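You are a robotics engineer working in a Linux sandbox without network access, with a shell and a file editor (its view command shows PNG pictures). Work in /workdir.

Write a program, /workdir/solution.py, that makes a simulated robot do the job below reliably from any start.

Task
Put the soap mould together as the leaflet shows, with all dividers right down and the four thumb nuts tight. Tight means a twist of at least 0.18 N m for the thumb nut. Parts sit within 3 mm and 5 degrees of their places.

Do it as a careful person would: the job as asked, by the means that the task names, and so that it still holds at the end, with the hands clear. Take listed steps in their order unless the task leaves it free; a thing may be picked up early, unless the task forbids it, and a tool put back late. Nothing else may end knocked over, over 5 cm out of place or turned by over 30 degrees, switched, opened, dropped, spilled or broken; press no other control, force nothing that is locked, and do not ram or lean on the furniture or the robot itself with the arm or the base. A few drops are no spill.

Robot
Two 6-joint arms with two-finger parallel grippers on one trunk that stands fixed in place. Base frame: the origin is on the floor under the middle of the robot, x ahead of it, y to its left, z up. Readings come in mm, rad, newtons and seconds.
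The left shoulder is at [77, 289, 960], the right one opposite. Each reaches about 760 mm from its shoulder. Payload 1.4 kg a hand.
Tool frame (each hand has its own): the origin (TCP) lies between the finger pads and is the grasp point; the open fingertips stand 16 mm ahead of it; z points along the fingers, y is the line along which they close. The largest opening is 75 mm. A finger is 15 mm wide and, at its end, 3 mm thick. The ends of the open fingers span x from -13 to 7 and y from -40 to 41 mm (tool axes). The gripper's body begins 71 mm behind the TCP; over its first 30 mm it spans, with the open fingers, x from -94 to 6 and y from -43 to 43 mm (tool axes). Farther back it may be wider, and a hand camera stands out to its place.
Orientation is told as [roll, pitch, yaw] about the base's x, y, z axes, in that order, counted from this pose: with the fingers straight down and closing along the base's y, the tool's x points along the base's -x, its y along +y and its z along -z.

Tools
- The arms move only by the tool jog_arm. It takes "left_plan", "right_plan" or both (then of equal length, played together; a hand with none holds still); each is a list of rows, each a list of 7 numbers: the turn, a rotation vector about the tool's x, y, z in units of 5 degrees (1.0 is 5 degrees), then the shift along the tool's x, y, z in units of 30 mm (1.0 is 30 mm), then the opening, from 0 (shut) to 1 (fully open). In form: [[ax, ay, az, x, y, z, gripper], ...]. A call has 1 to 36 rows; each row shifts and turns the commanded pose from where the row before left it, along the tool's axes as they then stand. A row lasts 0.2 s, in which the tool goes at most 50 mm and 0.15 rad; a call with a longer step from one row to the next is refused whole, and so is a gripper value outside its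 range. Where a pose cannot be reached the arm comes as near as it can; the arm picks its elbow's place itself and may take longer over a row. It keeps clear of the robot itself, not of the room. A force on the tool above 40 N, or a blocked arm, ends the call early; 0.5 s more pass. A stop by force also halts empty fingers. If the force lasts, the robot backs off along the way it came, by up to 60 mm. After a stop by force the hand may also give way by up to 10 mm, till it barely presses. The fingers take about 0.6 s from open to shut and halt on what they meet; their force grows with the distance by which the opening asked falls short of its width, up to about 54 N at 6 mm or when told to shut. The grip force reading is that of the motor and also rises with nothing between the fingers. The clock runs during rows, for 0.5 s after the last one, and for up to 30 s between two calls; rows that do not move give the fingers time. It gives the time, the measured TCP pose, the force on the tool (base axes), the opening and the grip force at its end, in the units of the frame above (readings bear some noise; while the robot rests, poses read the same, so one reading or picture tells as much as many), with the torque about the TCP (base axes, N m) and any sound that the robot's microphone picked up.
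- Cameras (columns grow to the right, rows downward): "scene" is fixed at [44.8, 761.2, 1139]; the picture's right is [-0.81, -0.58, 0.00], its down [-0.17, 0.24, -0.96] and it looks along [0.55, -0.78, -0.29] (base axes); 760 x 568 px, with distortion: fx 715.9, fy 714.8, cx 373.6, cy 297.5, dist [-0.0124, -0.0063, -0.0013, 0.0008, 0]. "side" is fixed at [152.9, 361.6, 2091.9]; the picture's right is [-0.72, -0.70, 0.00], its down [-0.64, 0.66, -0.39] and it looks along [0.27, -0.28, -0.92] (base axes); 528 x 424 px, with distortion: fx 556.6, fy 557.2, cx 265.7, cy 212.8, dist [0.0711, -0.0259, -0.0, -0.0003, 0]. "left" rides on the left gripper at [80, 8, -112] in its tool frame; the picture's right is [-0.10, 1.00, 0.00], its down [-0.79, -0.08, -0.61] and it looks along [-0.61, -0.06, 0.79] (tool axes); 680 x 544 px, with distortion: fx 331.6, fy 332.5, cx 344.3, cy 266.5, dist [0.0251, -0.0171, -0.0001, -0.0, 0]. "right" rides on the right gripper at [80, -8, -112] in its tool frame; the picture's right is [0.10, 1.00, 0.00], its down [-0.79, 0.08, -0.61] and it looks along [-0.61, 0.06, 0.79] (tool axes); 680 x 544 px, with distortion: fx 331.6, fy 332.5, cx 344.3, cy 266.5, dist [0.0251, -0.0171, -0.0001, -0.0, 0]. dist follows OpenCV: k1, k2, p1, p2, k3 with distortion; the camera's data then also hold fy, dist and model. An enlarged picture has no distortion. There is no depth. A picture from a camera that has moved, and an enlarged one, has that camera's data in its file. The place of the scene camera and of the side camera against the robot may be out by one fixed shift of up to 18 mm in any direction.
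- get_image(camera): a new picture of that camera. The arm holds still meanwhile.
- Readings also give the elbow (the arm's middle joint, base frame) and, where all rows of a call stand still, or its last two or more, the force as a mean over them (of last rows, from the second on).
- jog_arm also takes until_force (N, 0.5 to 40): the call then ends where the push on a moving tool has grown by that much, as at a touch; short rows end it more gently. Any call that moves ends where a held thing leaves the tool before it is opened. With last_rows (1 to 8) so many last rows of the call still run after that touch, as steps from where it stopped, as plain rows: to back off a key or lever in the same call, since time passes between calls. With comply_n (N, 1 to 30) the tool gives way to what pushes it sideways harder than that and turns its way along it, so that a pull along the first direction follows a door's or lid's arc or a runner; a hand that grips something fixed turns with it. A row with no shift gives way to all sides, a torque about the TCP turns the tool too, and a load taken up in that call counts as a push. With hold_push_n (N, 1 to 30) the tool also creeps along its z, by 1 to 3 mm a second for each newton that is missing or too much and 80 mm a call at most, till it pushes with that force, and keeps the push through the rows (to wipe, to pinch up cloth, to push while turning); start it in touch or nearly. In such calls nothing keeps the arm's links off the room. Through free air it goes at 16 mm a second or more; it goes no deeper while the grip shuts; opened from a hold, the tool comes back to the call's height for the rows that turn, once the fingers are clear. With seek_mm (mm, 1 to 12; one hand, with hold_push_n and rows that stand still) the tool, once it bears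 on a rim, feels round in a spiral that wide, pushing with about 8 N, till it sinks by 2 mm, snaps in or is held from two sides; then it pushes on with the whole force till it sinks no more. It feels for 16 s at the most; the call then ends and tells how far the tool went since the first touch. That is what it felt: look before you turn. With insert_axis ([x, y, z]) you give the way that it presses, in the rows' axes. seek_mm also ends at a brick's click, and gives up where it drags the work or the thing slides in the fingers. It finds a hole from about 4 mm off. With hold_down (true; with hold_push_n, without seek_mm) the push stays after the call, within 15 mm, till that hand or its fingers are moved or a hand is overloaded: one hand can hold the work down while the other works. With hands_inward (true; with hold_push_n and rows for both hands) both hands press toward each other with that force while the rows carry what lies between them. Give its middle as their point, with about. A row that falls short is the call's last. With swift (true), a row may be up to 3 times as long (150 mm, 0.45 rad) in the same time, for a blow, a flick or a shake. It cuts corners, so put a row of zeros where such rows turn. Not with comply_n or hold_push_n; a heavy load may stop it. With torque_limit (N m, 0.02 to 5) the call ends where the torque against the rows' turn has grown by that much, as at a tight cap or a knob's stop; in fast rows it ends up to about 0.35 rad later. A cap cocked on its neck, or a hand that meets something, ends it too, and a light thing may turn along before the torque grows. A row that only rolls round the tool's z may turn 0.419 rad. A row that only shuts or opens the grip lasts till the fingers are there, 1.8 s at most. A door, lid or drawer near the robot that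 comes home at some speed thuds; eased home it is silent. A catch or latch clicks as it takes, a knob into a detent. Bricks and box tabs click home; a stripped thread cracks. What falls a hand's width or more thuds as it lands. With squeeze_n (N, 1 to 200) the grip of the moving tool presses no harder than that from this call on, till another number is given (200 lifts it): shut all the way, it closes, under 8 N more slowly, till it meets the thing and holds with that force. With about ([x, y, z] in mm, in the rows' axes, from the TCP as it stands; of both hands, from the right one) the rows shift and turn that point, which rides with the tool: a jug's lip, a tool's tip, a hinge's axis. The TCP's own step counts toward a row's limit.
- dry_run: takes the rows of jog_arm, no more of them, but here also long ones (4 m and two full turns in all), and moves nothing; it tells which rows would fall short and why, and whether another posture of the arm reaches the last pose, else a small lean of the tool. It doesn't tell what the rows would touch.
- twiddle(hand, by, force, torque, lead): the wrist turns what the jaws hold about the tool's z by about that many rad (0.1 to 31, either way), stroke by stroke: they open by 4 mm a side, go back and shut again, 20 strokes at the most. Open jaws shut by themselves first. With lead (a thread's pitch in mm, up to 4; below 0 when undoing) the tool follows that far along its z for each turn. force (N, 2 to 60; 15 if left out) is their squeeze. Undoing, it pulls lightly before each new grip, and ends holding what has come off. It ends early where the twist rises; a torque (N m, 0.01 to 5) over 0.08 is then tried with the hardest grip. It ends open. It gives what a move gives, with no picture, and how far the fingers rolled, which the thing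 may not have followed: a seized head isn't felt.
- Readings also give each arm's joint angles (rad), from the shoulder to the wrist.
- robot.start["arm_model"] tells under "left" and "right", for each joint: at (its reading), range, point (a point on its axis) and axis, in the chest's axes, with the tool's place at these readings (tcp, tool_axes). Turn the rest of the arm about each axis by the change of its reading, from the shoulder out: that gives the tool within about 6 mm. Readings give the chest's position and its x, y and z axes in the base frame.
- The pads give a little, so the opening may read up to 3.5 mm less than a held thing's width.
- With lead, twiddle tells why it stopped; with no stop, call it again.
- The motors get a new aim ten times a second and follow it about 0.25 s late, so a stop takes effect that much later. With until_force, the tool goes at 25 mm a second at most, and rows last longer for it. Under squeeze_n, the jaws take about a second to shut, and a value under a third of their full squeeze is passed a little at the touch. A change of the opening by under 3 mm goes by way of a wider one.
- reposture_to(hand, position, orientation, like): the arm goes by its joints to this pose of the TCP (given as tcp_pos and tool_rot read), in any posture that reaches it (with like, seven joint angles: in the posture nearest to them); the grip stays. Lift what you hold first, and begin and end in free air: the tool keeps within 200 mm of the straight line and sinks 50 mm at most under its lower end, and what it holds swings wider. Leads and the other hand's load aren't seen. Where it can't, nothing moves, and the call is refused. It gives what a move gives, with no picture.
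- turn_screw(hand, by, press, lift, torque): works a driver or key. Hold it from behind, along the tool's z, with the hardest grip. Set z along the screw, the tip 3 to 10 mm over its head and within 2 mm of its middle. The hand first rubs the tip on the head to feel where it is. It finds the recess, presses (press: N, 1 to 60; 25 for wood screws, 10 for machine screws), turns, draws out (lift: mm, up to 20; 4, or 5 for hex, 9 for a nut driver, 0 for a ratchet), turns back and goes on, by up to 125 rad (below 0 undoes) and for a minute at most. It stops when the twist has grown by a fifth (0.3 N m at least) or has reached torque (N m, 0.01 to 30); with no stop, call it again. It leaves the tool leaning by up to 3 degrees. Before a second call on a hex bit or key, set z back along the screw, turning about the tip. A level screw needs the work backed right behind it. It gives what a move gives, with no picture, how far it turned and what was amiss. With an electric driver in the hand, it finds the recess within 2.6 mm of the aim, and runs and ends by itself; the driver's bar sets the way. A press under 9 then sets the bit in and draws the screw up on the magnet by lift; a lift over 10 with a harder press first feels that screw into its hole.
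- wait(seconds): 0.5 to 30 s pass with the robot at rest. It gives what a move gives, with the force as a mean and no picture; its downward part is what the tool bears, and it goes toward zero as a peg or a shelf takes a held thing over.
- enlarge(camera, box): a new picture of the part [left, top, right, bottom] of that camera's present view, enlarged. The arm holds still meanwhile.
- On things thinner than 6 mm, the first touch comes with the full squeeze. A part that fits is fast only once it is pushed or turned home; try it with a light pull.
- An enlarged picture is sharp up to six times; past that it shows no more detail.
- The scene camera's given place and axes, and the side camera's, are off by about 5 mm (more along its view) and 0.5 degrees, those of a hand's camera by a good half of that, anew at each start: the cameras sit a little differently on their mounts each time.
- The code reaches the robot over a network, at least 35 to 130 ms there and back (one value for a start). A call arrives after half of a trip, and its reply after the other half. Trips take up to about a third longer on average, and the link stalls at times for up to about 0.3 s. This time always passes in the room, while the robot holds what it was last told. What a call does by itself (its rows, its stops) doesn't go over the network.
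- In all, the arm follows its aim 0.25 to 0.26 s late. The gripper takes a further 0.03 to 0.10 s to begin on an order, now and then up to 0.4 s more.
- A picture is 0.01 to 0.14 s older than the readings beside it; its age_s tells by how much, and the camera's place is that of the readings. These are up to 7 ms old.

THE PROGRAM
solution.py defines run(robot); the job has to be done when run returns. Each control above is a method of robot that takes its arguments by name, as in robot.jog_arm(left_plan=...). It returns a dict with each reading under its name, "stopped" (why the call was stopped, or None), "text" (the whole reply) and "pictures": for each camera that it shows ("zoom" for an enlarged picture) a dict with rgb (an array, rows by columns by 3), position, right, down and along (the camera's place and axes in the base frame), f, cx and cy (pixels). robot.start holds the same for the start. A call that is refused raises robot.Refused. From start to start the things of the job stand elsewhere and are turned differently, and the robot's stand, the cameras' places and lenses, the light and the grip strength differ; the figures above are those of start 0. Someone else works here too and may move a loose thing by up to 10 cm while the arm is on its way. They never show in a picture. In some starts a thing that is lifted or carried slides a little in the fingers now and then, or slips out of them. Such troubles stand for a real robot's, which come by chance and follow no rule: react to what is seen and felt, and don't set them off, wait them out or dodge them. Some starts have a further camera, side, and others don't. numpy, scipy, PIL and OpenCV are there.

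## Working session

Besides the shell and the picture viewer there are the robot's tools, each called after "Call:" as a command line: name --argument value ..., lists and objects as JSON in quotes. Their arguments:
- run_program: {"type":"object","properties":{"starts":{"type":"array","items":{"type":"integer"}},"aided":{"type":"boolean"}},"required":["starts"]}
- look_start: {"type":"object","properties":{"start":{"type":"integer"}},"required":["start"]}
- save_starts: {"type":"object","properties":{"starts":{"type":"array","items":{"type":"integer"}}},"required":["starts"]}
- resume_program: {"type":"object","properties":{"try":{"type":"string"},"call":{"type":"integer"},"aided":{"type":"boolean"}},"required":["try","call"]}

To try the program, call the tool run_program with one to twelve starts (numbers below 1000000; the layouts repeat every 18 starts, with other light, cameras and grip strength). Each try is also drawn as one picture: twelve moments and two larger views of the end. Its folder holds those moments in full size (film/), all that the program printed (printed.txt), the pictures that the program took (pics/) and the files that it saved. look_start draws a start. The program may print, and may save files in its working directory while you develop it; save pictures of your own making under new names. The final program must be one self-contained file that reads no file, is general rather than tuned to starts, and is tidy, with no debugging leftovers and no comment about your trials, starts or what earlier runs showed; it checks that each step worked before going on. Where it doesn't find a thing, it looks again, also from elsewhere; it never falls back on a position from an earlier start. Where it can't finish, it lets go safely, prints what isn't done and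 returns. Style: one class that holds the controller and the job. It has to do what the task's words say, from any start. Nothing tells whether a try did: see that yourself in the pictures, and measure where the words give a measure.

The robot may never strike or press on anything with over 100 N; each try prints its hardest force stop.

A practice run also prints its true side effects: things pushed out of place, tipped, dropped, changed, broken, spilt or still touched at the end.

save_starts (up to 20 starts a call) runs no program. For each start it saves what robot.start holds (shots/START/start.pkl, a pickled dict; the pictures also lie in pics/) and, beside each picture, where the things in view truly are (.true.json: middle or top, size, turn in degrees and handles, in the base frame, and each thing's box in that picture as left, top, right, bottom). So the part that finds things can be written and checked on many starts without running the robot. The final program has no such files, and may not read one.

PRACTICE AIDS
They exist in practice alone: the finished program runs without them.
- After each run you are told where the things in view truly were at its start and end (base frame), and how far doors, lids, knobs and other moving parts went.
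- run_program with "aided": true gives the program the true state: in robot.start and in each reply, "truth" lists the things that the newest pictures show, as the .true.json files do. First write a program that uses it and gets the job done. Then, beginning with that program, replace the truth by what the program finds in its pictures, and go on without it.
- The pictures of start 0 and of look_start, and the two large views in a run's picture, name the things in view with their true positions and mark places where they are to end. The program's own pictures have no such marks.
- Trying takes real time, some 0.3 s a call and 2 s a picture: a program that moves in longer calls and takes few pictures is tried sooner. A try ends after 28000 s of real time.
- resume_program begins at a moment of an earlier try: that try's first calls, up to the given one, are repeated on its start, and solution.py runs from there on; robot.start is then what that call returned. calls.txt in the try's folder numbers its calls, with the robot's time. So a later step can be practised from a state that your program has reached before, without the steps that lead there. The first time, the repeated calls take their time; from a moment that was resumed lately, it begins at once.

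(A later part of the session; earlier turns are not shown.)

```bash
cd /workdir && grep "SETBACK\|plan " runs/024_start67/log.txt | cut -c1-140 | head -14; tail -14 runs/024_start67/log.txt | cut -c1-120; ls runs/024_start67/film | tail -3; ls runs/024_start67 | grep "^o" | tail -4
```

```text
26 68.0 plan end right True 0.7 0.0 [ 0. -0. -7.] -0.20943951023931956
49 119.6 plan end right True 2.5 3.5 [18.  0.  7.] -0.8377580409572782
57 142.3 SETBACK the hand does not get to the end
58 145.1 plan end right True 3.3 1.6 [80.  0.  7.] -0.8377580409572782
84 196.3 plan side left True 3.1 3.2 [18.  0.  7.] -0.20943951023931956
94 228.8 SETBACK the side has slipped
109 249.7 plan side left True 4.3 3.2 [-56.  -0.  -7.] 0.20943951023931956
142 323.4 SETBACK the side cannot be reached
155 349.2 SETBACK the side cannot be reached
167 376.5 SETBACK the side cannot be reached
179 402.8 SETBACK the side cannot be reached
191 429.1 SETBACK the side cannot be reached
203 455.4 SETBACK the side cannot be reached
215 480.9 SETBACK the side cannot be reached
252 571.2   go r 9 [ 1 -2  2 -1  1 -3] [  32 -106   72  -72   -7 -221] [-0.2  0.1  0. ]
   board True [549.    0.8 745.7] [ -0.4   0.  -89.4] 0 
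   base True [477.8  28.3 761.8] [ -0.3   0.1 -90.1] 0 
   end True [479.1 150.1 781.9] [ -0.1  -0.4 179.8] 6 DONE
   end True [478.5 -93.7 781.8] [ 0.4  0.4 -0.2] 6 DONE
   side True [539.7  26.5 781. ] [ 0.9 -0.  89.8] 6 DONE
   side True [486.  299.9 752.2] [-90.3  -0.   92.8] 6 
   long divider True [526.1 295.6 774.1] [ 0.4  0.  90.6] 6 
   short divider True [446.7 239.9 774.6] [ -0.2   0.  -89.4] 6 
   short divider True [ 451.6 -240.1  774.1] [ 0.2 -0.  90.5] 6 
   nut True [ 544.6 -267.3  753.7] [0.3 2.  0. ] 0 
   nut True [ 496.9 -374.9  753.8] [1.2 1.4 0. ] 0 
   nut True [ 592.1 -420.9  753.2] [0.6 1.4 0. ] 0 
   nut True [ 487.  -221.8  754.2] [0.5 1.3 0.1] 0 
09_368s.png
10_469s.png
11_571s.png
o0247_l.jpg
o0248_r.jpg
o0250_l.jpg
o0251_r.jpg
```

Call:
run_program --starts '[84,85,86,87,88,89,90,91,92,93,94,95]'

```text
start 84: the program ran to its end; ended at 1702 s after 511 calls; force stops 0; side effects: none; picture: runs/029_start84/film.png
truly, at the start (base frame, mm): mould base middle [444.0, -31.0, 779.0], turned 178.0 degrees; mould end middle [593.0, -381.0, 766.0], turned 80.0 degrees; mould side middle [685.0, 331.0, 763.0], turned -139.0 degrees; short divider middle [356.0, 218.0, 774.0], turned -90.0 degrees; mould end middle [351.0, -459.0, 766.0], turned -124.0 degrees; mould side middle [496.0, 273.0, 766.0], turned -90.0 degrees; short divider middle [356.0, -262.0, 774.0], turned -90.0 degrees; long divider middle [436.0, 273.0, 774.0], turned -90.0 degrees; thumb nut middle [445.0, -208.0, 755.0], turned -14.0 degrees; thumb nut middle [426.0, -287.0, 755.0], turned -90.0 degrees; thumb nut middle [466.0, -358.0, 755.0], turned 171.0 degrees; thumb nut middle [509.0, -474.0, 752.0], turned 1.0 degrees; mould kit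 board middle [456.0, -22.0, 752.0], turned -90.0 degrees
truly, at the end (base frame, mm): mould base middle [403.0, -16.0, 779.0], turned -92.0 degrees; mould end middle [398.0, -137.0, 782.0], turned 178.0 degrees; mould side middle [342.0, -12.0, 782.0], turned 88.0 degrees; short divider middle [404.0, 23.0, 790.0], turned -2.0 degrees; mould end middle [408.0, 106.0, 782.0], turned -2.0 degrees; mould side middle [464.0, -17.0, 782.0], turned -92.0 degrees; short divider middle [402.0, -52.0, 790.0], turned -2.0 degrees; long divider middle [403.0, -14.0, 790.0], turned 88.0 degrees; thumb nut middle [481.0, -139.0, 811.0], turned -16.0 degrees; thumb nut middle [489.0, 103.0, 811.0], turned -120.0 degrees; thumb nut middle [325.0, 108.0, 811.0], turned -157.0 degrees; thumb nut middle [317.0, -134.0, 811.0], turned 114.0 degrees
Setback: stopped in row 7 (left hand): the held thing left the tool; the commanded pose is now the measured one
Setback: the nut is not where it was
Setback: the nut is not where it was
The mould is assembled and its nuts are tight.
calls 511

start 85: the program ran to its end; ended at 1133 s after 558 calls; force stops 0; side effects: none; picture: runs/029_start85/film.png
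truly, at the start (base frame, mm): mould base middle [584.0, 6.0, 779.0], turned -89.0 degrees; mould end middle [704.0, -343.0, 766.0], turned -54.0 degrees; mould side middle [504.0, 305.0, 766.0], turned -88.0 degrees; short divider middle [449.0, 243.0, 774.0], turned -89.0 degrees; mould end middle [423.0, -222.0, 766.0], turned 86.0 degrees; mould side middle [588.0, 301.0, 766.0], turned -89.0 degrees; short divider middle [459.0, -237.0, 774.0], turned -89.0 degrees; long divider middle [528.0, 300.0, 774.0], turned -89.0 degrees; thumb nut middle [495.0, -218.0, 755.0], turned -121.0 degrees; thumb nut middle [553.0, -263.0, 755.0], turned 128.0 degrees; thumb nut middle [506.0, -371.0, 755.0], turned -163.0 degrees; thumb nut middle [602.0, -416.0, 755.0], turned 178.0 degrees
truly, at the end (base frame, mm): mould base middle [469.0, 34.0, 779.0], turned -86.0 degrees; mould end middle [462.0, 155.0, 782.0], turned 4.0 degrees; mould side middle [409.0, 29.0, 782.0], turned 93.0 degrees; short divider middle [467.0, 71.0, 790.0], turned 5.0 degrees; mould end middle [476.0, -88.0, 782.0], turned -176.0 degrees; mould side middle [530.0, 38.0, 782.0], turned -87.0 degrees; short divider middle [471.0, -4.0, 790.0], turned -175.0 degrees; long divider middle [469.0, 33.0, 790.0], turned -87.0 degrees; thumb nut middle [487.0, -219.0, 755.0], turned -119.0 degrees; thumb nut middle [422.0, -153.0, 755.0], turned 1.0 degrees; thumb nut middle [421.0, -156.0, 772.0], turned 132.0 degrees; thumb nut middle [600.0, -413.0, 755.0], turned 180.0 degrees
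Setback: the side does not sit right
Setback: the side has slipped
Setback: there is no free way for the left arm
Setback: the nut is not where it was
Setback: the nut is not where it was
Setback: the nut is not where it was
Setback: the nut does not come down
Setback: the nut does not come down
Setback: the nut does not come down
Setback: the nut does not come down
Setback: the nut does not come down
Setback: the nut does not come down
Not in place: nut, nut, nut, nut
calls 558

start 86: the program ran to its end; ended at 1756 s after 540 calls; force stops 0; side effects: none; picture: runs/029_start86/film.png
truly, at the start (base frame, mm): mould base middle [487.0, 91.0, 779.0], turned -90.0 degrees; mould end middle [639.0, -238.0, 764.0], turned 129.0 degrees; mould side middle [556.0, 386.0, 766.0], turned -90.0 degrees; short divider middle [356.0, 330.0, 774.0], turned -90.0 degrees; mould end middle [498.0, -204.0, 766.0], turned -90.0 degrees; mould side middle [496.0, 386.0, 766.0], turned -90.0 degrees; short divider middle [358.0, -150.0, 774.0], turned -90.0 degrees; long divider middle [436.0, 386.0, 774.0], turned -90.0 degrees; thumb nut middle [427.0, -89.0, 755.0], turned -9.0 degrees; thumb nut middle [389.0, -190.0, 755.0], turned 8.0 degrees; thumb nut middle [444.0, -229.0, 755.0], turned 35.0 degrees; thumb nut middle [453.0, -347.0, 751.0], turned -21.0 degrees; mould kit board middle [457.0, 91.0, 752.0], turned -90.0 degrees; soap mould leaflet middle [717.0, 88.0, 873.0], turned -89.0 degrees
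truly, at the end (base frame, mm): mould base middle [408.0, 81.0, 779.0], turned -90.0 degrees; mould end middle [410.0, 202.0, 782.0], turned 179.0 degrees; mould side middle [348.0, 80.0, 782.0], turned 89.0 degrees; short divider middle [409.0, 117.0, 790.0], turned -1.0 degrees; mould end middle [407.0, -41.0, 782.0], turned 179.0 degrees; mould side middle [469.0, 79.0, 782.0], turned -91.0 degrees; short divider middle [408.0, 42.0, 790.0], turned 179.0 degrees; long divider middle [409.0, 80.0, 790.0], turned 89.0 degrees; thumb nut middle [491.0, 201.0, 811.0], turned -68.0 degrees; thumb nut middle [489.0, -41.0, 811.0], turned 7.0 degrees; thumb nut middle [327.0, 202.0, 811.0], turned 75.0 degrees; thumb nut middle [325.0, -40.0, 811.0], turned 1.0 degrees
Setback: left hand out of reach, approached as far as the arm can: row 1 (row 1: the arm can't take that pose from this posture; short by 0.0 mm and 0.052 rad)
The mould is assembled and its nuts are tight.
calls 540

start 87: the program ran to its end; ended at 2181 s after 923 calls; force stops 0; side effects: none; picture: runs/029_start87/film.png
truly, at the start (base frame, mm): mould base middle [574.0, 87.0, 779.0], turned -90.0 degrees; mould end middle [629.0, -308.0, 766.0], turned 93.0 degrees; mould side middle [708.0, 438.0, 760.0], turned -88.0 degrees; short divider middle [444.0, 327.0, 774.0], turned -90.0 degrees; mould end middle [476.0, -361.0, 765.0], turned -89.0 degrees; mould side middle [584.0, 382.0, 766.0], turned -90.0 degrees; short divider middle [444.0, -153.0, 774.0], turned -90.0 degrees; long divider middle [524.0, 382.0, 774.0], turned -90.0 degrees; thumb nut middle [514.0, -118.0, 755.0], turned -90.0 degrees; thumb nut middle [533.0, -176.0, 755.0], turned -109.0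 degrees; thumb nut middle [514.0, -238.0, 755.0], turned -90.0 degrees; thumb nut middle [521.0, -362.0, 752.0], turned -5.0 degrees; mould kit board middle [544.0, 87.0, 752.0], turned -90.0 degrees
truly, at the end (base frame, mm): mould base middle [468.0, 71.0, 779.0], turned -86.0 degrees; mould end middle [476.0, -50.0, 782.0], turned -176.0 degrees; mould side middle [408.0, 66.0, 782.0], turned 94.0 degrees; short divider middle [465.0, 107.0, 790.0], turned 4.0 degrees; mould end middle [459.0, 192.0, 782.0], turned 4.0 degrees; mould side middle [528.0, 74.0, 782.0], turned -86.0 degrees; short divider middle [470.0, 33.0, 790.0], turned -176.0 degrees; long divider middle [468.0, 70.0, 790.0], turned -86.0 degrees; thumb nut middle [540.0, 198.0, 811.0], turned -145.0 degrees; thumb nut middle [377.0, 186.0, 811.0], turned -72.0 degrees; thumb nut middle [558.0, -44.0, 817.0], turned -59.0 degrees; thumb nut middle [480.0, -124.0, 755.0], turned 172.0 degrees
Setback: the hand has lost the nut
Setback: the hand has lost the nut
Setback: the nut is not on its stud
Setback: the nut is not where it was
Setback: the nut does not go in
Setback: the nut does not go in
Setback: the nut does not go in
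Setback: the nut does not go in
Setback: the nut does not go in
Setback: the nut does not go in
Setback: the nut does not go in
Setback: the nut does not go in
Not in place: nut, nut
calls 923

start 88: the program ran to its end; ended at 1739 s after 555 calls; force stops 0; side effects: none; picture: runs/029_start88/film.png
truly, at the start (base frame, mm): mould base middle [486.0, 78.0, 779.0], turned -90.0 degrees; mould end middle [477.0, -393.0, 764.0], turned -30.0 degrees; mould side middle [650.0, 408.0, 764.0], turned -46.0 degrees; short divider middle [356.0, 318.0, 774.0], turned -90.0 degrees; mould end middle [637.0, -190.0, 764.0], turned 160.0 degrees; mould side middle [496.0, 373.0, 766.0], turned -90.0 degrees; short divider middle [356.0, -162.0, 774.0], turned -90.0 degrees; long divider middle [436.0, 373.0, 774.0], turned -90.0 degrees; thumb nut middle [387.0, -128.0, 755.0], turned 103.0 degrees; thumb nut middle [426.0, -187.0, 755.0], turned -90.0 degrees; thumb nut middle [426.0, -247.0, 755.0], turned -90.0 degrees; thumb nut middle [407.0, -286.0, 755.0], turned -1.0 degrees; mould kit board middle [456.0, 78.0, 752.0], turned -90.0 degrees; soap mould leaflet middle [725.0, 86.0, 873.0], turned -91.0 degrees
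truly, at the end (base frame, mm): mould base middle [410.0, 62.0, 779.0], turned -89.0 degrees; mould end middle [410.0, 183.0, 782.0], turned 1.0 degrees; mould side middle [350.0, 61.0, 782.0], turned 90.0 degrees; short divider middle [410.0, 98.0, 790.0], turned 0.0 degrees; mould end middle [411.0, -60.0, 782.0], turned -179.0 degrees; mould side middle [471.0, 61.0, 782.0], turned -90.0 degrees; short divider middle [410.0, 23.0, 790.0], turned -180.0 degrees; long divider middle [410.0, 61.0, 790.0], turned -90.0 degrees; thumb nut middle [491.0, 184.0, 811.0], turned 123.0 degrees; thumb nut middle [327.0, 182.0, 811.0], turned -54.0 degrees; thumb nut middle [493.0, -58.0, 811.0], turned -84.0 degrees; thumb nut middle [329.0, -60.0, 811.0], turned -59.0 degrees
Setback: the nut is not where it was
The mould is assembled and its nuts are tight.
calls 555

start 89: the program ran to its end; ended at 1970 s after 714 calls; force stops 0; side effects: none; picture: runs/029_start89/film.png
truly, at the start (base frame, mm): mould base middle [536.0, 78.0, 779.0], turned -90.0 degrees; mould end middle [626.0, -310.0, 766.0], turned 100.0 degrees; mould side middle [350.0, 322.0, 760.0], turned -91.0 degrees; short divider middle [406.0, 318.0, 774.0], turned -90.0 degrees; mould end middle [546.0, -217.0, 766.0], turned -90.0 degrees; mould side middle [647.0, 433.0, 766.0], turned -140.0 degrees; short divider middle [406.0, -162.0, 774.0], turned -90.0 degrees; long divider middle [486.0, 373.0, 774.0], turned -90.0 degrees; thumb nut middle [451.0, -92.0, 755.0], turned -149.0 degrees; thumb nut middle [460.0, -163.0, 755.0], turned -134.0 degrees; thumb nut middle [433.0, -261.0, 755.0], turned 129.0 degrees; thumb nut middle [507.0, -341.0, 755.0],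 turned -106.0 degrees; mould kit board middle [506.0, 78.0, 752.0], turned -90.0 degrees
truly, at the end (base frame, mm): mould base middle [435.0, 51.0, 779.0], turned -91.0 degrees; mould end middle [436.0, 173.0, 782.0], turned 179.0 degrees; mould side middle [495.0, 49.0, 782.0], turned -91.0 degrees; short divider middle [436.0, 87.0, 790.0], turned -1.0 degrees; mould end middle [433.0, -71.0, 782.0], turned 179.0 degrees; mould side middle [374.0, 51.0, 782.0], turned 89.0 degrees; short divider middle [435.0, 12.0, 790.0], turned 179.0 degrees; long divider middle [435.0, 50.0, 790.0], turned -91.0 degrees; thumb nut middle [351.0, -69.0, 811.0], turned -37.0 degrees; thumb nut middle [519.0, 171.0, 811.0], turned 143.0 degrees; thumb nut middle [355.0, 173.0, 811.0], turned 163.0 degrees; thumb nut middle [515.0, -71.0, 811.0], turned -103.0 degrees
Setback: the side does not go in
Setback: the side does not go in
Setback: the side does not go in
Setback: the nut cannot be reached
The mould is assembled and its nuts are tight.
calls 714

start 90: the program ran to its end; ended at 1909 s after 649 calls; force stops 0; side effects: none; picture: runs/029_start90/film.png
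truly, at the start (base frame, mm): mould base middle [584.0, 27.0, 779.0], turned -89.0 degrees; mould end middle [721.0, -286.0, 765.0], turned -136.0 degrees; mould side middle [650.0, 323.0, 766.0], turned -89.0 degrees; short divider middle [451.0, 265.0, 774.0], turned -89.0 degrees; mould end middle [585.0, -238.0, 766.0], turned -78.0 degrees; mould side middle [590.0, 322.0, 766.0], turned -89.0 degrees; short divider middle [457.0, -215.0, 774.0], turned -89.0 degrees; long divider middle [530.0, 321.0, 774.0], turned -89.0 degrees; thumb nut middle [527.0, -179.0, 755.0], turned -89.0 degrees; thumb nut middle [501.0, -227.0, 755.0], turned -116.0 degrees; thumb nut middle [527.0, -391.0, 755.0], turned 137.0 degrees; thumb nut middle [576.0, -446.0, 748.0], turned -110.0 degrees; mould kit board middle [554.0, 26.0, 752.0], turned -89.0 degrees
truly, at the end (base frame, mm): mould base middle [468.0, 20.0, 779.0], turned -88.0 degrees; mould end middle [465.0, 141.0, 782.0], turned 2.0 degrees; mould side middle [530.0, 21.0, 782.0], turned -88.0 degrees; short divider middle [467.0, 56.0, 790.0], turned 2.0 degrees; mould end middle [472.0, -102.0, 782.0], turned -178.0 degrees; mould side middle [408.0, 17.0, 782.0], turned 92.0 degrees; short divider middle [470.0, -19.0, 790.0], turned -178.0 degrees; long divider middle [469.0, 19.0, 790.0], turned 92.0 degrees; thumb nut middle [546.0, 143.0, 811.0], turned -130.0 degrees; thumb nut middle [382.0, 138.0, 811.0], turned -86.0 degrees; thumb nut middle [391.0, -104.0, 811.0], turned 144.0 degrees; thumb nut middle [555.0, -98.0, 811.0], turned -35.0 degrees
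The mould is assembled and its nuts are tight.
calls 649

start 91: the program ran to its end; ended at 1834 s after 615 calls; force stops 0; side effects: none; picture: runs/029_start91/film.png
truly, at the start (base frame, mm): mould base middle [477.0, 75.0, 779.0], turned -90.0 degrees; mould end middle [694.0, -196.0, 764.0], turned 160.0 degrees; mould side middle [680.0, 426.0, 764.0], turned 59.0 degrees; short divider middle [406.0, 318.0, 774.0], turned -90.0 degrees; mould end middle [419.0, -387.0, 764.0], turned 67.0 degrees; mould side middle [546.0, 373.0, 766.0], turned -90.0 degrees; short divider middle [406.0, -162.0, 774.0], turned -90.0 degrees; long divider middle [486.0, 373.0, 774.0], turned -90.0 degrees; thumb nut middle [495.0, -112.0, 755.0], turned -46.0 degrees; thumb nut middle [476.0, -187.0, 755.0], turned -90.0 degrees; thumb nut middle [476.0, -247.0, 755.0], turned -90.0 degrees; thumb nut middle [622.0, -313.0, 755.0], turned -131.0 degrees; mould kit board middle [506.0, 78.0, 752.0], turned -90.0 degrees
truly, at the end (base frame, mm): mould base middle [436.0, 56.0, 779.0], turned -89.0 degrees; mould end middle [436.0, 178.0, 782.0], turned -179.0 degrees; mould side middle [376.0, 56.0, 782.0], turned -90.0 degrees; short divider middle [437.0, 95.0, 790.0], turned 0.0 degrees; mould end middle [437.0, -66.0, 782.0], turned -180.0 degrees; mould side middle [497.0, 57.0, 782.0], turned -90.0 degrees; short divider middle [437.0, 20.0, 790.0], turned -180.0 degrees; long divider middle [436.0, 57.0, 790.0], turned 90.0 degrees; thumb nut middle [353.0, 176.0, 811.0], turned -34.0 degrees; thumb nut middle [517.0, 178.0, 811.0], turned 7.0 degrees; thumb nut middle [520.0, -64.0, 811.0], turned -86.0 degrees; thumb nut middle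 [356.0, -66.0, 811.0], turned -119.0 degrees
The mould is assembled and its nuts are tight.
calls 615

start 92: the program ran to its end; ended at 1862 s after 626 calls; force stops 0; side effects: none; picture: runs/029_start92/film.png
truly, at the start (base frame, mm): mould base middle [542.0, -7.0, 779.0], turned 93.0 degrees; mould end middle [673.0, -305.0, 765.0], turned 33.0 degrees; mould side middle [703.0, 225.0, 764.0], turned 9.0 degrees; short divider middle [406.0, 218.0, 774.0], turned -90.0 degrees; mould end middle [549.0, -302.0, 766.0], turned 93.0 degrees; mould side middle [546.0, 273.0, 766.0], turned -90.0 degrees; short divider middle [406.0, -262.0, 774.0], turned -90.0 degrees; long divider middle [486.0, 273.0, 774.0], turned -90.0 degrees; thumb nut middle [437.0, -240.0, 755.0], turned 73.0 degrees; thumb nut middle [499.0, -336.0, 755.0], turned -13.0 degrees; thumb nut middle [451.0, -352.0, 755.0], turned -114.0 degrees; thumb nut middle [590.0, -436.0, 755.0], turned 157.0 degrees; mould kit board middle [506.0, -22.0, 752.0], turned -90.0 degrees
truly, at the end (base frame, mm): mould base middle [437.0, -6.0, 779.0], turned 90.0 degrees; mould end middle [438.0, 116.0, 782.0], turned 0.0 degrees; mould side middle [377.0, -6.0, 782.0], turned -90.0 degrees; short divider middle [438.0, 31.0, 790.0], turned 0.0 degrees; mould end middle [437.0, -127.0, 782.0], turned 180.0 degrees; mould side middle [498.0, -7.0, 782.0], turned -90.0 degrees; short divider middle [438.0, -44.0, 790.0], turned 180.0 degrees; long divider middle [438.0, -6.0, 790.0], turned 90.0 degrees; thumb nut middle [519.0, -127.0, 811.0], turned 64.0 degrees; thumb nut middle [355.0, 115.0, 811.0], turned 16.0 degrees; thumb nut middle [519.0, 115.0, 811.0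], turned -155.0 degrees; thumb nut middle [355.0, -127.0, 811.0], turned 158.0 degrees
Setback: the nut is not where it was
The mould is assembled and its nuts are tight.
calls 626

start 93: the program ran to its end; ended at 1947 s after 674 calls; force stops 0; side effects: none; picture: runs/029_start93/film.png
truly, at the start (base frame, mm): mould base middle [577.0, 39.0, 779.0], turned -91.0 degrees; mould end middle [678.0, -330.0, 766.0], turned -72.0 degrees; mould side middle [728.0, 307.0, 765.0], turned 3.0 degrees; short divider middle [450.0, 281.0, 774.0], turned -91.0 degrees; mould end middle [583.0, -256.0, 766.0], turned -91.0 degrees; mould side middle [481.0, 409.0, 766.0], turned 91.0 degrees; short divider middle [444.0, -199.0, 774.0], turned -91.0 degrees; long divider middle [531.0, 335.0, 774.0], turned -91.0 degrees; thumb nut middle [514.0, -165.0, 755.0], turned -91.0 degrees; thumb nut middle [510.0, -215.0, 755.0], turned -147.0 degrees; thumb nut middle [513.0, -285.0, 755.0], turned -91.0 degrees; thumb nut middle [458.0, -316.0, 755.0], turned 14.0 degrees; mould kit board middle [547.0, 39.0, 752.0], turned -91.0 degrees
truly, at the end (base frame, mm): mould base middle [470.0, 19.0, 779.0], turned -90.0 degrees; mould end middle [470.0, 140.0, 782.0], turned 1.0 degrees; mould side middle [410.0, 17.0, 782.0], turned -90.0 degrees; short divider middle [471.0, 55.0, 790.0], turned 1.0 degrees; mould end middle [471.0, -103.0, 782.0], turned -180.0 degrees; mould side middle [532.0, 18.0, 782.0], turned -90.0 degrees; short divider middle [471.0, -20.0, 790.0], turned -179.0 degrees; long divider middle [471.0, 17.0, 790.0], turned 90.0 degrees; thumb nut middle [389.0, -103.0, 811.0], turned -93.0 degrees; thumb nut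 middle [551.0, 140.0, 811.0], turned 173.0 degrees; thumb nut middle [387.0, 139.0, 811.0], turned -61.0 degrees; thumb nut middle [553.0, -102.0, 811.0], turned 11.0 degrees
Setback: the side sticks
Setback: the nut is not where it was
The mould is assembled and its nuts are tight.
calls 674

start 94: the program ran to its end; ended at 1810 s after 552 calls; force stops 0; side effects: none; picture: runs/029_start94/film.png
truly, at the start (base frame, mm): mould base middle [525.0, -29.0, 779.0], turned -89.0 degrees; mould end middle [630.0, -426.0, 766.0], turned 61.0 degrees; mould side middle [672.0, 319.0, 750.0], turned -108.0 degrees; short divider middle [393.0, 210.0, 774.0], turned -89.0 degrees; mould end middle [616.0, -288.0, 766.0], turned -180.0 degrees; mould side middle [532.0, 266.0, 766.0], turned -89.0 degrees; short divider middle [397.0, -270.0, 774.0], turned -89.0 degrees; long divider middle [472.0, 266.0, 774.0], turned -89.0 degrees; thumb nut middle [441.0, -203.0, 755.0], turned 165.0 degrees; thumb nut middle [448.0, -278.0, 755.0], turned -127.0 degrees; thumb nut middle [420.0, -390.0, 755.0], turned -120.0 degrees; thumb nut middle [508.0, -405.0, 755.0], turned 47.0 degrees; mould kit board middle [495.0, -29.0, 752.0], turned -89.0 degrees
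truly, at the end (base frame, mm): mould base middle [428.0, -9.0, 779.0], turned -90.0 degrees; mould end middle [429.0, 113.0, 782.0], turned 0.0 degrees; mould side middle [368.0, -10.0, 782.0], turned 90.0 degrees; short divider middle [429.0, 27.0, 790.0], turned 0.0 degrees; mould end middle [428.0, -131.0, 782.0], turned -180.0 degrees; mould side middle [489.0, -10.0, 782.0], turned -90.0 degrees; short divider middle [428.0, -48.0, 790.0], turned 0.0 degrees; long divider middle [428.0, -10.0, 790.0], turned -90.0 degrees; thumb nut middle [346.0, -130.0, 811.0], turned 172.0 degrees; thumb nut middle [510.0, -130.0, 811.0], turned -132.0 degrees; thumb nut middle [346.0, 112.0, 811.0], turned -87.0 degrees; thumb nut middle [510.0, 112.0, 811.0], turned -2.0 degrees
The mould is assembled and its nuts are tight.
calls 552

start 95: the program ran to its end; ended at 1855 s after 591 calls; force stops 0; side effects: none; picture: runs/029_start95/film.png
truly, at the start (base frame, mm): mould base middle [516.0, 29.0, 779.0], turned 84.0 degrees; mould end middle [630.0, -357.0, 766.0], turned -96.0 degrees; mould side middle [606.0, 323.0, 766.0], turned -90.0 degrees; short divider middle [406.0, 268.0, 774.0], turned -90.0 degrees; mould end middle [571.0, -323.0, 766.0], turned 87.0 degrees; mould side middle [546.0, 323.0, 766.0], turned -90.0 degrees; short divider middle [406.0, -212.0, 774.0], turned -90.0 degrees; long divider middle [486.0, 323.0, 774.0], turned -90.0 degrees; thumb nut middle [546.0, -174.0, 755.0], turned -126.0 degrees; thumb nut middle [476.0, -237.0, 755.0], turned -90.0 degrees; thumb nut middle [436.0, -304.0, 755.0], turned 37.0 degrees; thumb nut middle [500.0, -388.0, 755.0], turned -18.0 degrees; mould kit board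 middle [506.0, 28.0, 752.0], turned -90.0 degrees
truly, at the end (base frame, mm): mould base middle [422.0, 8.0, 779.0], turned 92.0 degrees; mould end middle [417.0, 130.0, 782.0], turned 2.0 degrees; mould side middle [361.0, 7.0, 782.0], turned 92.0 degrees; short divider middle [420.0, 47.0, 790.0], turned 2.0 degrees; mould end middle [427.0, -113.0, 782.0], turned -177.0 degrees; mould side middle [483.0, 12.0, 782.0], turned -88.0 degrees; short divider middle [424.0, -28.0, 790.0], turned -178.0 degrees; long divider middle [422.0, 9.0, 790.0], turned 92.0 degrees; thumb nut middle [509.0, -109.0, 811.0], turned -126.0 degrees; thumb nut middle [335.0, 126.0, 811.0], turned -57.0 degrees; thumb nut middle [499.0, 132.0, 811.0], turned -6.0 degrees; thumb nut middle [345.0, -116.0, 811.0], turned -12.0 degrees
The mould is assembled and its nuts are tight.
calls 591
```

```bash
cd /workdir && cp -r src bak/src_029 && grep -v "saved\|  go\| look " runs/029_start85/log.txt | awk '$2>800' | cut -c1-170 | head -70
```

```text
   board True [550.8   2.4 746. ] [ -0.1   0.  -89.4] 0 
   base True [580.6   2.8 761.5] [ -0.   -0.  -89.4] 0 
   end True [ 696.5 -347.1  765.1] [  4.4  -3.3 125. ] 6 
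   end True [ 417.3 -222.8  766.1] [179.7  -0.2  85.9] 6 
   side True [587.7 297.7 765.6] [-178.6    0.   -89.4] 6 
   side True [503.7 302.9 765.8] [-0.7 -0.1 91.7] 6 
   long divider True [527.6 297.  774. ] [ -0.1  -0.  -89.4] 6 
   short divider True [448.3 241.3 774.3] [  0.    0.  -89.4] 6 
   short divider True [ 453.5 -238.4  774. ] [ 0.  -0.  90.6] 6 
   nut True [ 546.6 -265.5  754.1] [ 0.6  1.7 -0. ] 0 
   nut True [ 499.1 -373.3  753.9] [0.7 1.4 0. ] 0 
   nut True [ 594.7 -419.3  753.6] [ 1.3  0.7 -0. ] 0 
   nut True [ 489.  -220.1  754.3] [ 0.2  0.2 -0. ] 0 
   board True [533.3   4.4 745.9] [ -0.2   0.  -87.4] 0 
   base True [463.2  32.2 761.8] [ -0.1   0.  -86.9] 0 
   end True [457.7 154.2 781.9] [  -0.4   -0.2 -176.9] 6 DONE
   end True [469.1 -89.6 781.8] [0.2 0.2 3. ] 6 DONE
   side True [560.2 300.9 765.5] [-179.    -0.   -87.5] 6 
   side True [450.9 301.6 752.3] [-90.6  -0.   93.8] 6 
   long divider True [499.9 298.2 774.3] [ -0.6  -0.  -87.4] 6 
   short divider True [422.7 239.7 774.4] [ -0.1   0.  -87.4] 6 
   short divider True [ 444.5 -239.8  773.8] [ 0.2 -0.  92.5] 6 
   nut True [ 538.5 -263.7  753.9] [0.5 1.5 2. ] 0 
   nut True [ 494.7 -373.1  753.7] [1.  1.4 2. ] 0 
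   nut True [ 591.5 -415.6  753.7] [0.6 0.5 2. ] 0 
   nut True [ 479.4 -220.3  754.2] [0.3 1.2 2. ] 0 
   board True [533.8   4.7 745.8] [ -0.2   0.  -87.4] 0 
   base True [464.   32.6 761.8] [ -0.2   0.1 -86.9] 0 
   end True [458.4 154.4 781.9] [  -0.4   -0.3 -176.9] 6 DONE
   end True [470.8 -89.  781.8] [0.3 0.3 3. ] 6 DONE
   side True [525.3  36.2 781.4] [ 0.3 -0.  92.9] 6 DONE
   side True [451.3 306.5 752.3] [-90.5   0.   93.7] 6 
   long divider True [500.3 298.5 774.3] [ -0.5  -0.  -87.4] 6 
   short divider True [423.1 239.9 774.5] [ -0.1   0.  -87.4] 6 
   short divider True [ 445.  -239.6  773.9] [ 0.2 -0.  92.6] 6 
   nut True [ 539.1 -263.4  753.8] [0.5 1.6 2. ] 0 
   nut True [ 495.2 -372.8  753.7] [0.9 1.5 2. ] 0 
   nut True [ 592.  -415.3  753.6] [0.7 0.6 2. ] 0 
   nut True [ 479.9 -220.   754.2] [0.2 1.3 2. ] 0 
427 806.5 gripped 4.2 [-0.58  0.04  0.14 -0.01 -0.   -0.  ]
428 808.4 risen 36 36.44455398844991
432 819.6 seen [[-0.5, -0.2, 82.7], [-0.5, 0.6, 83.7]] [ 0.7  -0.04  0.25 -0.    0.   -0.  ]
433 823.2 lowered [65. 65.] [0. 0. 0.] [[0.5, -0.7, 67.0], [0.5, -1.1, 66.7]]
435 823.2 seen [[0.4, -0.5, 66.7], [0.4, -0.8, 66.3]] [ 0.71 -0.04  0.25 -0.    0.   -0.  ]
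436 828.0 lowered [49. 49.] [-0.03  0.03  0.05] [[-0.1, -0.7, 50.0], [-0.1, -0.7, 50.1]]
437 831.6 lowered [33. 33.] [-0.03  0.02  0.04] [[0.4, 1.0, 32.8], [0.4, 0.5, 33.2]]
438 834.6 lowered [21 21] [-0.02  0.3   0.25] [[0.5, 1.2, 20.9], [0.5, 0.7, 20.8]]
440 834.6 seen [[-0.0, 0.4, 20.7], [-0.0, 0.3, 20.9]] [ 0.5  -0.08  0.19 -0.    0.01 -0.01]
441 836.8 lowered [16 16] [0. 0. 0.] [[0.1, 0.2, 15.3], [0.1, 0.1, 15.2]]
442 839.2 lowered [-5 -5] [0. 0. 0.] [[-0.3, -0.3, 0.2], [-0.3, -0.2, 0.6]]
445 842.1 seen [[-0.3, 0.4, 0.1], [-0.3, 0.5, 0.6]] [0.94 0.08 0.35 0.   0.   0.02]
445 842.1 plan nut right False 3.5 0.0 [-0.62  0.    4.8 ] 0.2617993877991494
448 864.3 reconsider [0.89 0.87 0.72 0.47 0.29 0.39 0.52 0.62 0.58 0.38 0.33 0.68 0.37 0.28 0.44 0.66 0.46 0.4  0.36] [  0   0 179  38  43  41  44  45  42  42  41  90  91
450 867.4 reconsider [0.87 0.86 0.74 0.55 0.25 0.36 0.55 0.64 0.57 0.36 0.26 0.71 0.36 0.29 0.48 0.67 0.4  0.38 0.34] [  0   0 179  43  41  43  50  45  45  42  45  90  90
455 878.4 gripped 25.0 [-2.38  0.46  0.13 -0.   -0.01  0.  ]
456 880.4 risen 36 33.30176230931795
461 891.6 reconsider [0.75 0.71 0.62 0.27 0.44 0.48 0.48 0.45 0.32 0.3  0.34 0.33 0.19 0.41 0.51 0.3  0.26 0.39 0.47] [  0   1 179  41  47  44  43  49  43  43  40  95  87
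461 891.6 plan nut left True 1.5 0.0 [-1.98  0.    5.93] 0.5235987755982988
464 905.8 reconsider [0 0 0 0 0 0 0 0 0 0 0 0 0 0 0 0 0 0 0] [  0   0 179  42  42  43  43  43  43  43  43  91  90  90  90  88  91  89  90]
465 905.8 racks nut []
465 905.8 trials nut 0.26043242 [ 820.  -267.5] [0.21 0.15]
465 905.8 trials nut 0.17771518 [ 450. -275.] [0.21 0.15 0.21 0.21]
465 905.8 SETBACK the nut is not where it was
478 927.4 racks nut []
478 927.4 trials nut 0.8890679 [ 420. -150.] [0.92 0.78]
478 927.4 found nut 0.92
   board True [533.5   4.3 745.8] [ -0.3   0.  -87.3] 0 
   base True [463.7  32.3 761.8] [ -0.3   0.1 -86.8] 0 
   end True [457.9 154.1 782. ] [  -0.5   -0.4 -176.9] 6 DONE
   end True [470.8 -89.6 781.8] [0.3 0.4 3.1] 6 DONE
```

```bash
cd /workdir && grep -v "saved\|  go\| look \|tighten" runs/029_start87/log.txt | grep -B22 -A46 -m1 "lost the nut" | cut -c1-170
```

```text
373 1115.4 drifted [1.41 1.63 5.01]
376 1127.9 stroke 25.2 0.13 [-0.63 -0.18  0.56]
378 1147.6 stroke 24.6 0.11 [ 0.24 -0.9   1.28]
380 1152.7 nut 0.17908170872662765 (0.9055903354073215, 33) [451.08  58.62] -1.53993694636013
384 1166.1 stopped 24.4 0.17908170872662765 -1.9942507053280858
386 1168.8 nut -0.10772009594999332 (0.9126483266279464, 33) [451.5   59.75] -1.5392090559627345
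396 1185.0 plan nut right True 1.4 0.0 [-0.62  0.    4.8 ] 0.2617993877991494
399 1194.0 reconsider [0.89 0.88 0.79 0.52 0.34 0.4  0.59 0.67 0.57 0.42 0.35 0.67 0.43 0.39 0.47 0.66 0.45 0.34 0.38] [  1   1 179  40  43  42  45  44  45  42  38  90  9
402 1201.1 gripped 24.8 [-0.64 -0.14 -0.81  0.    0.    0.  ]
403 1203.1 risen 36 34.88270457297051
407 1212.7 seen [[7.6, -3.6, 36.3], [7.6, -3.5, 36.1]] [-0.15  0.9  -0.56  0.01 -0.    0.  ]
408 1216.3 lowered [18.5 18.5] [0. 0. 0.] [[0.8, 0.7, 18.4], [0.8, 0.8, 18.4]]
410 1216.3 seen [[1.0, -0.5, 15.2], [1.0, -0.5, 15.2]] [-0.23  1.05 -0.66  0.01 -0.   -0.  ]
411 1220.3 lowered [2.5 2.5] [-0.01  0.03  0.05] [[-1.9, 1.6, 7.4], [-1.9, 1.6, 7.4]]
412 1221.9 pressed [[-1.9, 1.4, 7.0], [-1.9, 1.4, 7.1]]
414 1221.9 seen [[-3.1, 3.3, 9.3], [-3.1, 3.2, 9.4]] [-0.31  1.19 -0.74  0.01 -0.   -0.  ]
415 1224.7 lowered [18.5 18.5] [ 1.1  -0.93 -0.86] [[-2.1, 1.0, 18.6], [-2.1, 1.1, 18.7]]
416 1228.2 lowered [2.5 2.5] [ 1.1  -0.93 -0.86] [[0.8, -0.6, 6.7], [0.8, -0.6, 6.8]]
417 1229.8 pressed [[0.9, -0.8, 6.5], [0.9, -0.7, 6.6]]
419 1229.8 seen [[0.4, 0.2, 6.4], [0.4, 0.3, 6.4]] [-0.37  1.3  -0.85  0.01 -0.    0.  ]
422 1240.9 drifted [13.4   3.75  8.16]
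425 1252.2 stroke 0.0 0.12 [-1.08 17.7  19.69]
425 1252.2 SETBACK the hand has lost the nut
428 1260.5 nut 6.199177820688391 (0.8611809776181945, 34) [452.2   62.39] -1.5435192571913992
430 1266.2 drifted [ 4.15  0.05 -5.55]
433 1276.8 stroke 0.0 0.1 [4.74 3.88 8.1 ]
433 1276.8 SETBACK the hand has lost the nut
436 1282.5 nut 7.8076450553511165 (0.7689436967339516, 32) [454.52  64.23] -1.5510257041685398
438 1282.5 nut 7.749094501021453 (0.7954297375326749, 32) [454.94  64.36] -1.5523569766442045
438 1282.5 SETBACK the nut is not on its stud
451 1305.0 racks nut []
451 1305.0 trials nut 0.24662572 [ 612.5 -102.5] [0.21 0.2 ]
451 1305.0 trials nut 0.21545038 [512.5 212.5] [0.21 0.2  0.26 0.25]
451 1305.0 trials nut 0.21135709 [497.5 212.5] [0.21 0.2  0.26 0.25 0.26 0.18]
451 1305.0 trials nut 0.18183336 [482.5 212.5] [0.21 0.2  0.26 0.25 0.26 0.18 0.22 0.19]
   board True [517.   81.6 745.9] [ -0.2  -0.  -88.1] 0 
   base True [448.   61.8 761.7] [ -0.3   0.  -88.7] 0 
   end True [446.3 183.5 781.8] [  -0.3   -0.3 -178.5] 6 DONE
   end True [451.2 -59.8 781.9] [0.2 0.3 1.2] 6 DONE
   side True [509.7  61.9 781.4] [-0.2 -0.  91.1] 6 DONE
   side True [388.7  59.4 782.2] [  0.5   0.  -88.9] 6 DONE
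   long divider True [449.3  60.8 789.8] [ -0.3   0.  -88.8] 6 DONE
   short divider True [449.9  23.5 789.9] [0.3 0.3 1. ] 6 DONE
   short divider True [448.4  97.9 789.8] [0.3 0.3 1.1] 6 DONE
   nut True [527.5 184.8 809.7] [ -0.8  -0.1 -88.7] 0 DONE
   nut True [363.5 180.8 810.5] [ -0.5   0.1 -88.7] 0 DONE
   nut False [533.2 -57.4 817.5] [ -0.7   0.1 -88.7] 0 
   nut True [ 509.8 -368.6  751.7] [ -16.8   89.7 -113.2] 0 
451 1305.0 plan nut right False 9.3 0.0 [-1.45  0.    2.11] 1.3089969389957472
455 1319.2 reconsider [0.89 0.65 0.39 0.38 0.52 0.55 0.54 0.43 0.46 0.5  0.33 0.42 0.47 0.64 0.43 0.39 0.46 0.89 0.44] [ 89   1 178  44  45  42  46  41  40  41  40  89  8
458 1326.5 gripped 24.8 [ 0.58 -1.95  0.86  0.01 -0.   -0.  ]
459 1328.5 risen 36 37.71176627607849
464 1340.6 reconsider [0.16 0.25 0.57 0.17 0.18 0.18 0.14 0.12 0.08 0.15 0.13 0.21 0.17 0.1  0.2  0.25 0.18 0.03 0.18] [ 59   2 178  43  44  43  41  41  41  42  42  88  8
465 1340.6 racks nut []
465 1340.6 trials nut 0.53951323 [ 462.5 -127.5] [0.8  0.65 0.26 0.21 0.29 0.22 0.31 0.15 0.25 0.18 0.14 0.34 0.14 0.23 0.38 0.28 0.24 0.21]
465 1340.6 found nut 0.8
465 1340.6 SETBACK the nut is not where it was
478 1364.0 racks nut []
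478 1364.0 trials nut 0.23823546 [ 612.5 -100. ] [0.22 0.2 ]
478 1364.0 trials nut 0.21401939 [ 450. -115.] [0.22 0.2  0.33 0.55]
478 1364.0 trials nut 0.20835814 [515.  212.5] [0.22 0.2  0.33 0.55 0.27 0.28]
478 1364.0 trials nut 0.2076205 [500.  212.5] [0.22 0.2  0.33 0.55 0.27 0.28 0.23 0.18]
   board True [517.3  82.  745.8] [ -0.3  -0.  -88.1] 0 
   base True [448.4  62.  761.7] [ -0.3   0.  -88.6] 0 
   end True [446.7 183.8 781.8] [  -0.3   -0.4 -178.5] 6 DONE
   end True [451.6 -59.6 781.9] [0.2 0.4 1.2] 6 DONE
   side True [510.   62.2 781.3] [-0.2 -0.  91.1] 6 DONE
   side True [389.2  59.7 782.2] [  0.5   0.  -88.9] 6 DONE
   long divider True [449.7  61.2 789.8] [ -0.3   0.  -88.8] 6 DONE
```

```bash
cd /workdir && awk '$1>=459 && $1<=520 && $1+0==$1' runs/029_start85/log.txt | grep -v "racks\|trials" | cut -c1-150 | head -75; grep -A14 "^478 927.4 found" runs/029_start85/log.txt | tail -4; ls runs/029_start85 | grep "^o04[6-9]" | tr '\n' ' '
```

```text
460 891.6   go r 6 [ -4  -2   1 -12   0  -5] [  7 -20 -17  38   0   8] [ 3.3 -0.2  0.8]
461 891.6 look right ba 0.88/17
461 891.6 reconsider [0.75 0.71 0.62 0.27 0.44 0.48 0.48 0.45 0.32 0.3  0.34 0.33 0.19 0.41 0.51 0.3  0.26 0.39 0.47] [  0   1 179  41  47  44  43  49
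461 saved step
461 891.6 plan nut left True 1.5 0.0 [-1.98  0.    5.93] 0.5235987755982988
462 898.9   go r 25 [ -7   1   1 -12  -3 -14] [-326 -338   42  237 -140 -837] [ 2.5 -2.3 -0.5]
463 905.8   go l 30 [-5  0  7 -5  3  4] [ 543  487 -254 -365  -27   86] [ 1.6  2.8 -2. ]
464 905.8 look left ba 0.90/17 SHAKEN table left
464 905.8 reconsider [0 0 0 0 0 0 0 0 0 0 0 0 0 0 0 0 0 0 0] [  0   0 179  42  42  43  43  43  43  43  43  91  90  90  90  88  91  89  90]
465 905.8 look left ba 0.87/28
465 905.8 SETBACK the nut is not where it was
466 909.5   go l 9 [ 5  0 11 -4  2  2] [  0 -19 -65  83   0   0] [-3.4 -0.4 -3.4]
466 saved setback
467 915.1   go l 18 [ 4  7 -2  5  1  6] [-113 -315  176  239   97  231] [-0.8 -1.1 -1.6]
467 915.1   go r 22 [-5 -6  5 -1 -2 -5] [ 164  338  -83 -144   24  107] [-0.2 -1.9  0.6]
468 915.1 look left ba 0.70/163 nu 0.74/34
469 915.1 look right ba 0.69/150
470 919.7   go l 10 [  2  -3   9 -10   1   6] [ -36    6  102 -134  -28  200] [-0.2 -0.8 -1.1]
470 919.7   go r 10 [-3 -4 12 -3 -2  4] [ -39    2  104 -136  -30  196] [-1.8 -1.5 -2. ]
471 919.7 look left ba 0.82/134
472 919.7 look right ba 0.88/179
473 924.3   go l 15 [  8   3 -12   9  -6   3] [-289   31 -132   92    0 -392] [ 1.1 -3.8  2.1]
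473 924.3   go r 15 [ -1  -2  -1 -13  -7  -6] [-291   31 -131   95   -1 -393] [3.3 0.1 1.5]
474 924.3 look left ba 0.60/77
475 924.3 look right ba 0.85/42
476 927.4   go l 8 [ 6 11 -2  5  3 10] [-38 -35  69  99  -8  94] [ 0.2 -1.5 -1.8]
476 927.4   go r 8 [ -8  -1   8 -16  -3  -8] [-41 -36  72  92  -8  91] [ 1.5 -2.2 -2.2]
477 927.4 look left ba 0.76/95
478 927.4 look right ba 0.85/60
478 927.4 found nut 0.92
478 saved step
478 927.4 plan nut right False 3.5 0.0 [-0.62  0.    4.8 ] 0.2617993877991494
479 942.8   go l 10 [ 8  4  0 -2  6  2] [ -49  -56   34  -56  -18 -256] [ 1.1 -0.6 -1. ]
480 947.2   go r 18 [-1  4  8 -9  3 -3] [ 300  157  100 -415   40   16] [-1.  -1.5 -3.1]
481 947.2 look right ba 0.68/19
481 947.2 reconsider [0.85 0.85 0.72 0.52 0.27 0.34 0.48 0.66 0.65 0.43 0.32 0.74 0.34 0.27 0.49 0.66 0.39 0.39 0.33] [  0   0 178  42  42  40  45  45
482 951.0   go r 9 [-2  2  0  3 -2  0] [  7  21  12 -40  11   1] [-0.8 -0.9 -0.8]
483 953.3   go r 8 [ -2  -5   6 -10   0  -3] [ -3  25  -3 -20  -1  -2] [ 0.9 -0.5  0.7]
484 954.3 gripped 24.6 [ 1.33  3.14  0.09  0.    0.   -0.  ]
485 956.3   go r 6 [ -1  -4   0 -16  -2   0] [  0 -19 -11  31   0   0] [4.4 1.9 2.2]
485 956.3 risen 36 32.91141411169224
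485 saved step
486 961.3   go r 15 [  2   1   0 -14   3   3] [ -3  89 -55  82  81 614] [ 3.2  1.8 -0.1]
487 963.7   go r 8 [-2  2  2 -5  3 -5] [  0  23   8 -33   1   1] [ 0.4 -1.  -1.2]
489 966.6   go r 6 [ -2   0  -7 -10   0  -4] [  7 -20 -17  38   0   8] [4.7 1.6 1.7]
490 966.6 look right ba 0.89/16
490 966.6 reconsider [0.69 0.74 0.65 0.25 0.44 0.48 0.53 0.43 0.32 0.32 0.39 0.29 0.32 0.4  0.45 0.29 0.29 0.4  0.52] [  1   0 179  41  48  48  43  45
490 saved step
490 966.6 plan nut left True 1.5 0.0 [-1.98  0.    5.93] 0.5235987755982988
491 973.9   go r 25 [ -7  -2   5  -9  -6 -15] [-326 -344   43  235 -138 -843] [ 1.  -1.6 -0.8]
492 980.8   go l 30 [-5 -2 -3 -5  3  1] [ 543  485 -253 -367  -27   88] [4.1 0.3 2.2]
493 980.8 look left ba 0.79/16
493 980.8 reconsider [0 0 0 0 0 0 0 0 0 0 0 0 0 0 0 0 0 0 0] [  0   0 179  43  43  43  43  43  43  43  43  90  90  90  90  90  90  90  90]
494 980.8 look left ba 0.86/27 nu 0.68/36 SHAKEN nut table left
494 980.8 SETBACK the nut is not where it was
495 984.5   go l 9 [ 3  3  4 -1 -1  2] [  0 -21 -62  82   0   0] [-2.1 -0.4 -2.6]
495 saved setback
496 990.5   go l 18 [1 9 0 7 0 4] [-116 -313  166  242   95  228] [-1.  -0.1 -2.8]
496 990.5   go r 24 [-2 -4 -1  4 -4 -2] [ 328  318 -164 -182   47  214] [-0.8 -0.7  1.4]
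497 990.5 look left ba 0.71/163
498 990.5 look right ba 0.70/150
499 995.1   go l 10 [ 2  1  5 -9 -2  7] [ -37    7  103 -133  -29  200] [ 0.3 -1.4 -1.5]
499 995.1   go r 10 [-4 -5  8  2 -6 -4] [ -38    2  102 -134  -30  197] [-2.1 -1.6 -0.9]
500 995.1 look left ba 0.82/133
501 995.1 look right ba 0.88/178
502 1000.0   go l 15 [ 9 -1 -6  6 -8  1] [-289   33 -134   93   -1 -391] [ 0.8 -4.6  2. ]
502 1000.0   go r 16 [-5 -1 -9 -9 -5 -9] [-262   27 -119   88   -2 -356] [ 3.6 -2.1  3.1]
503 1000.0 look left ba 0.55/77
504 1000.0 look right ba 0.86/42
505 1003.1   go l 8 [5 6 2 2 3 9] [-38 -36  71  98  -8  94] [-0.4 -1.1 -1.7]
505 1003.1   go r 8 [-8 -1  2 -6 -3 -6] [-42 -36  70  94  -7  90] [ 0.4 -1.9 -0.4]
506 1003.1 look left ba 0.77/95
507 1003.1 look right ba 0.86/58
507 1003.1 found nut 0.92
507 saved step
   nut True [ 495.3 -373.2  753.8] [0.9 1.6 2.1] 0 
   nut True [ 592.2 -415.6  753.5] [0.8 0.7 2.1] 0 
   nut True [ 479.9 -220.5  754.3] [0.1 1.4 2.1] 0 
478 saved step
o0461_r.jpg o0464_l.jpg o0465_l.jpg o0468_l.jpg o0469_r.jpg o0471_l.jpg o0472_r.jpg o0474_l.jpg o0475_r.jpg o0477_l.jpg o0478_r.jpg o0481_r.jpg o0490_r.jpg o0493_l.jpg o0494_l.jpg o0497_l.jpg o0498_r.jpg 
```

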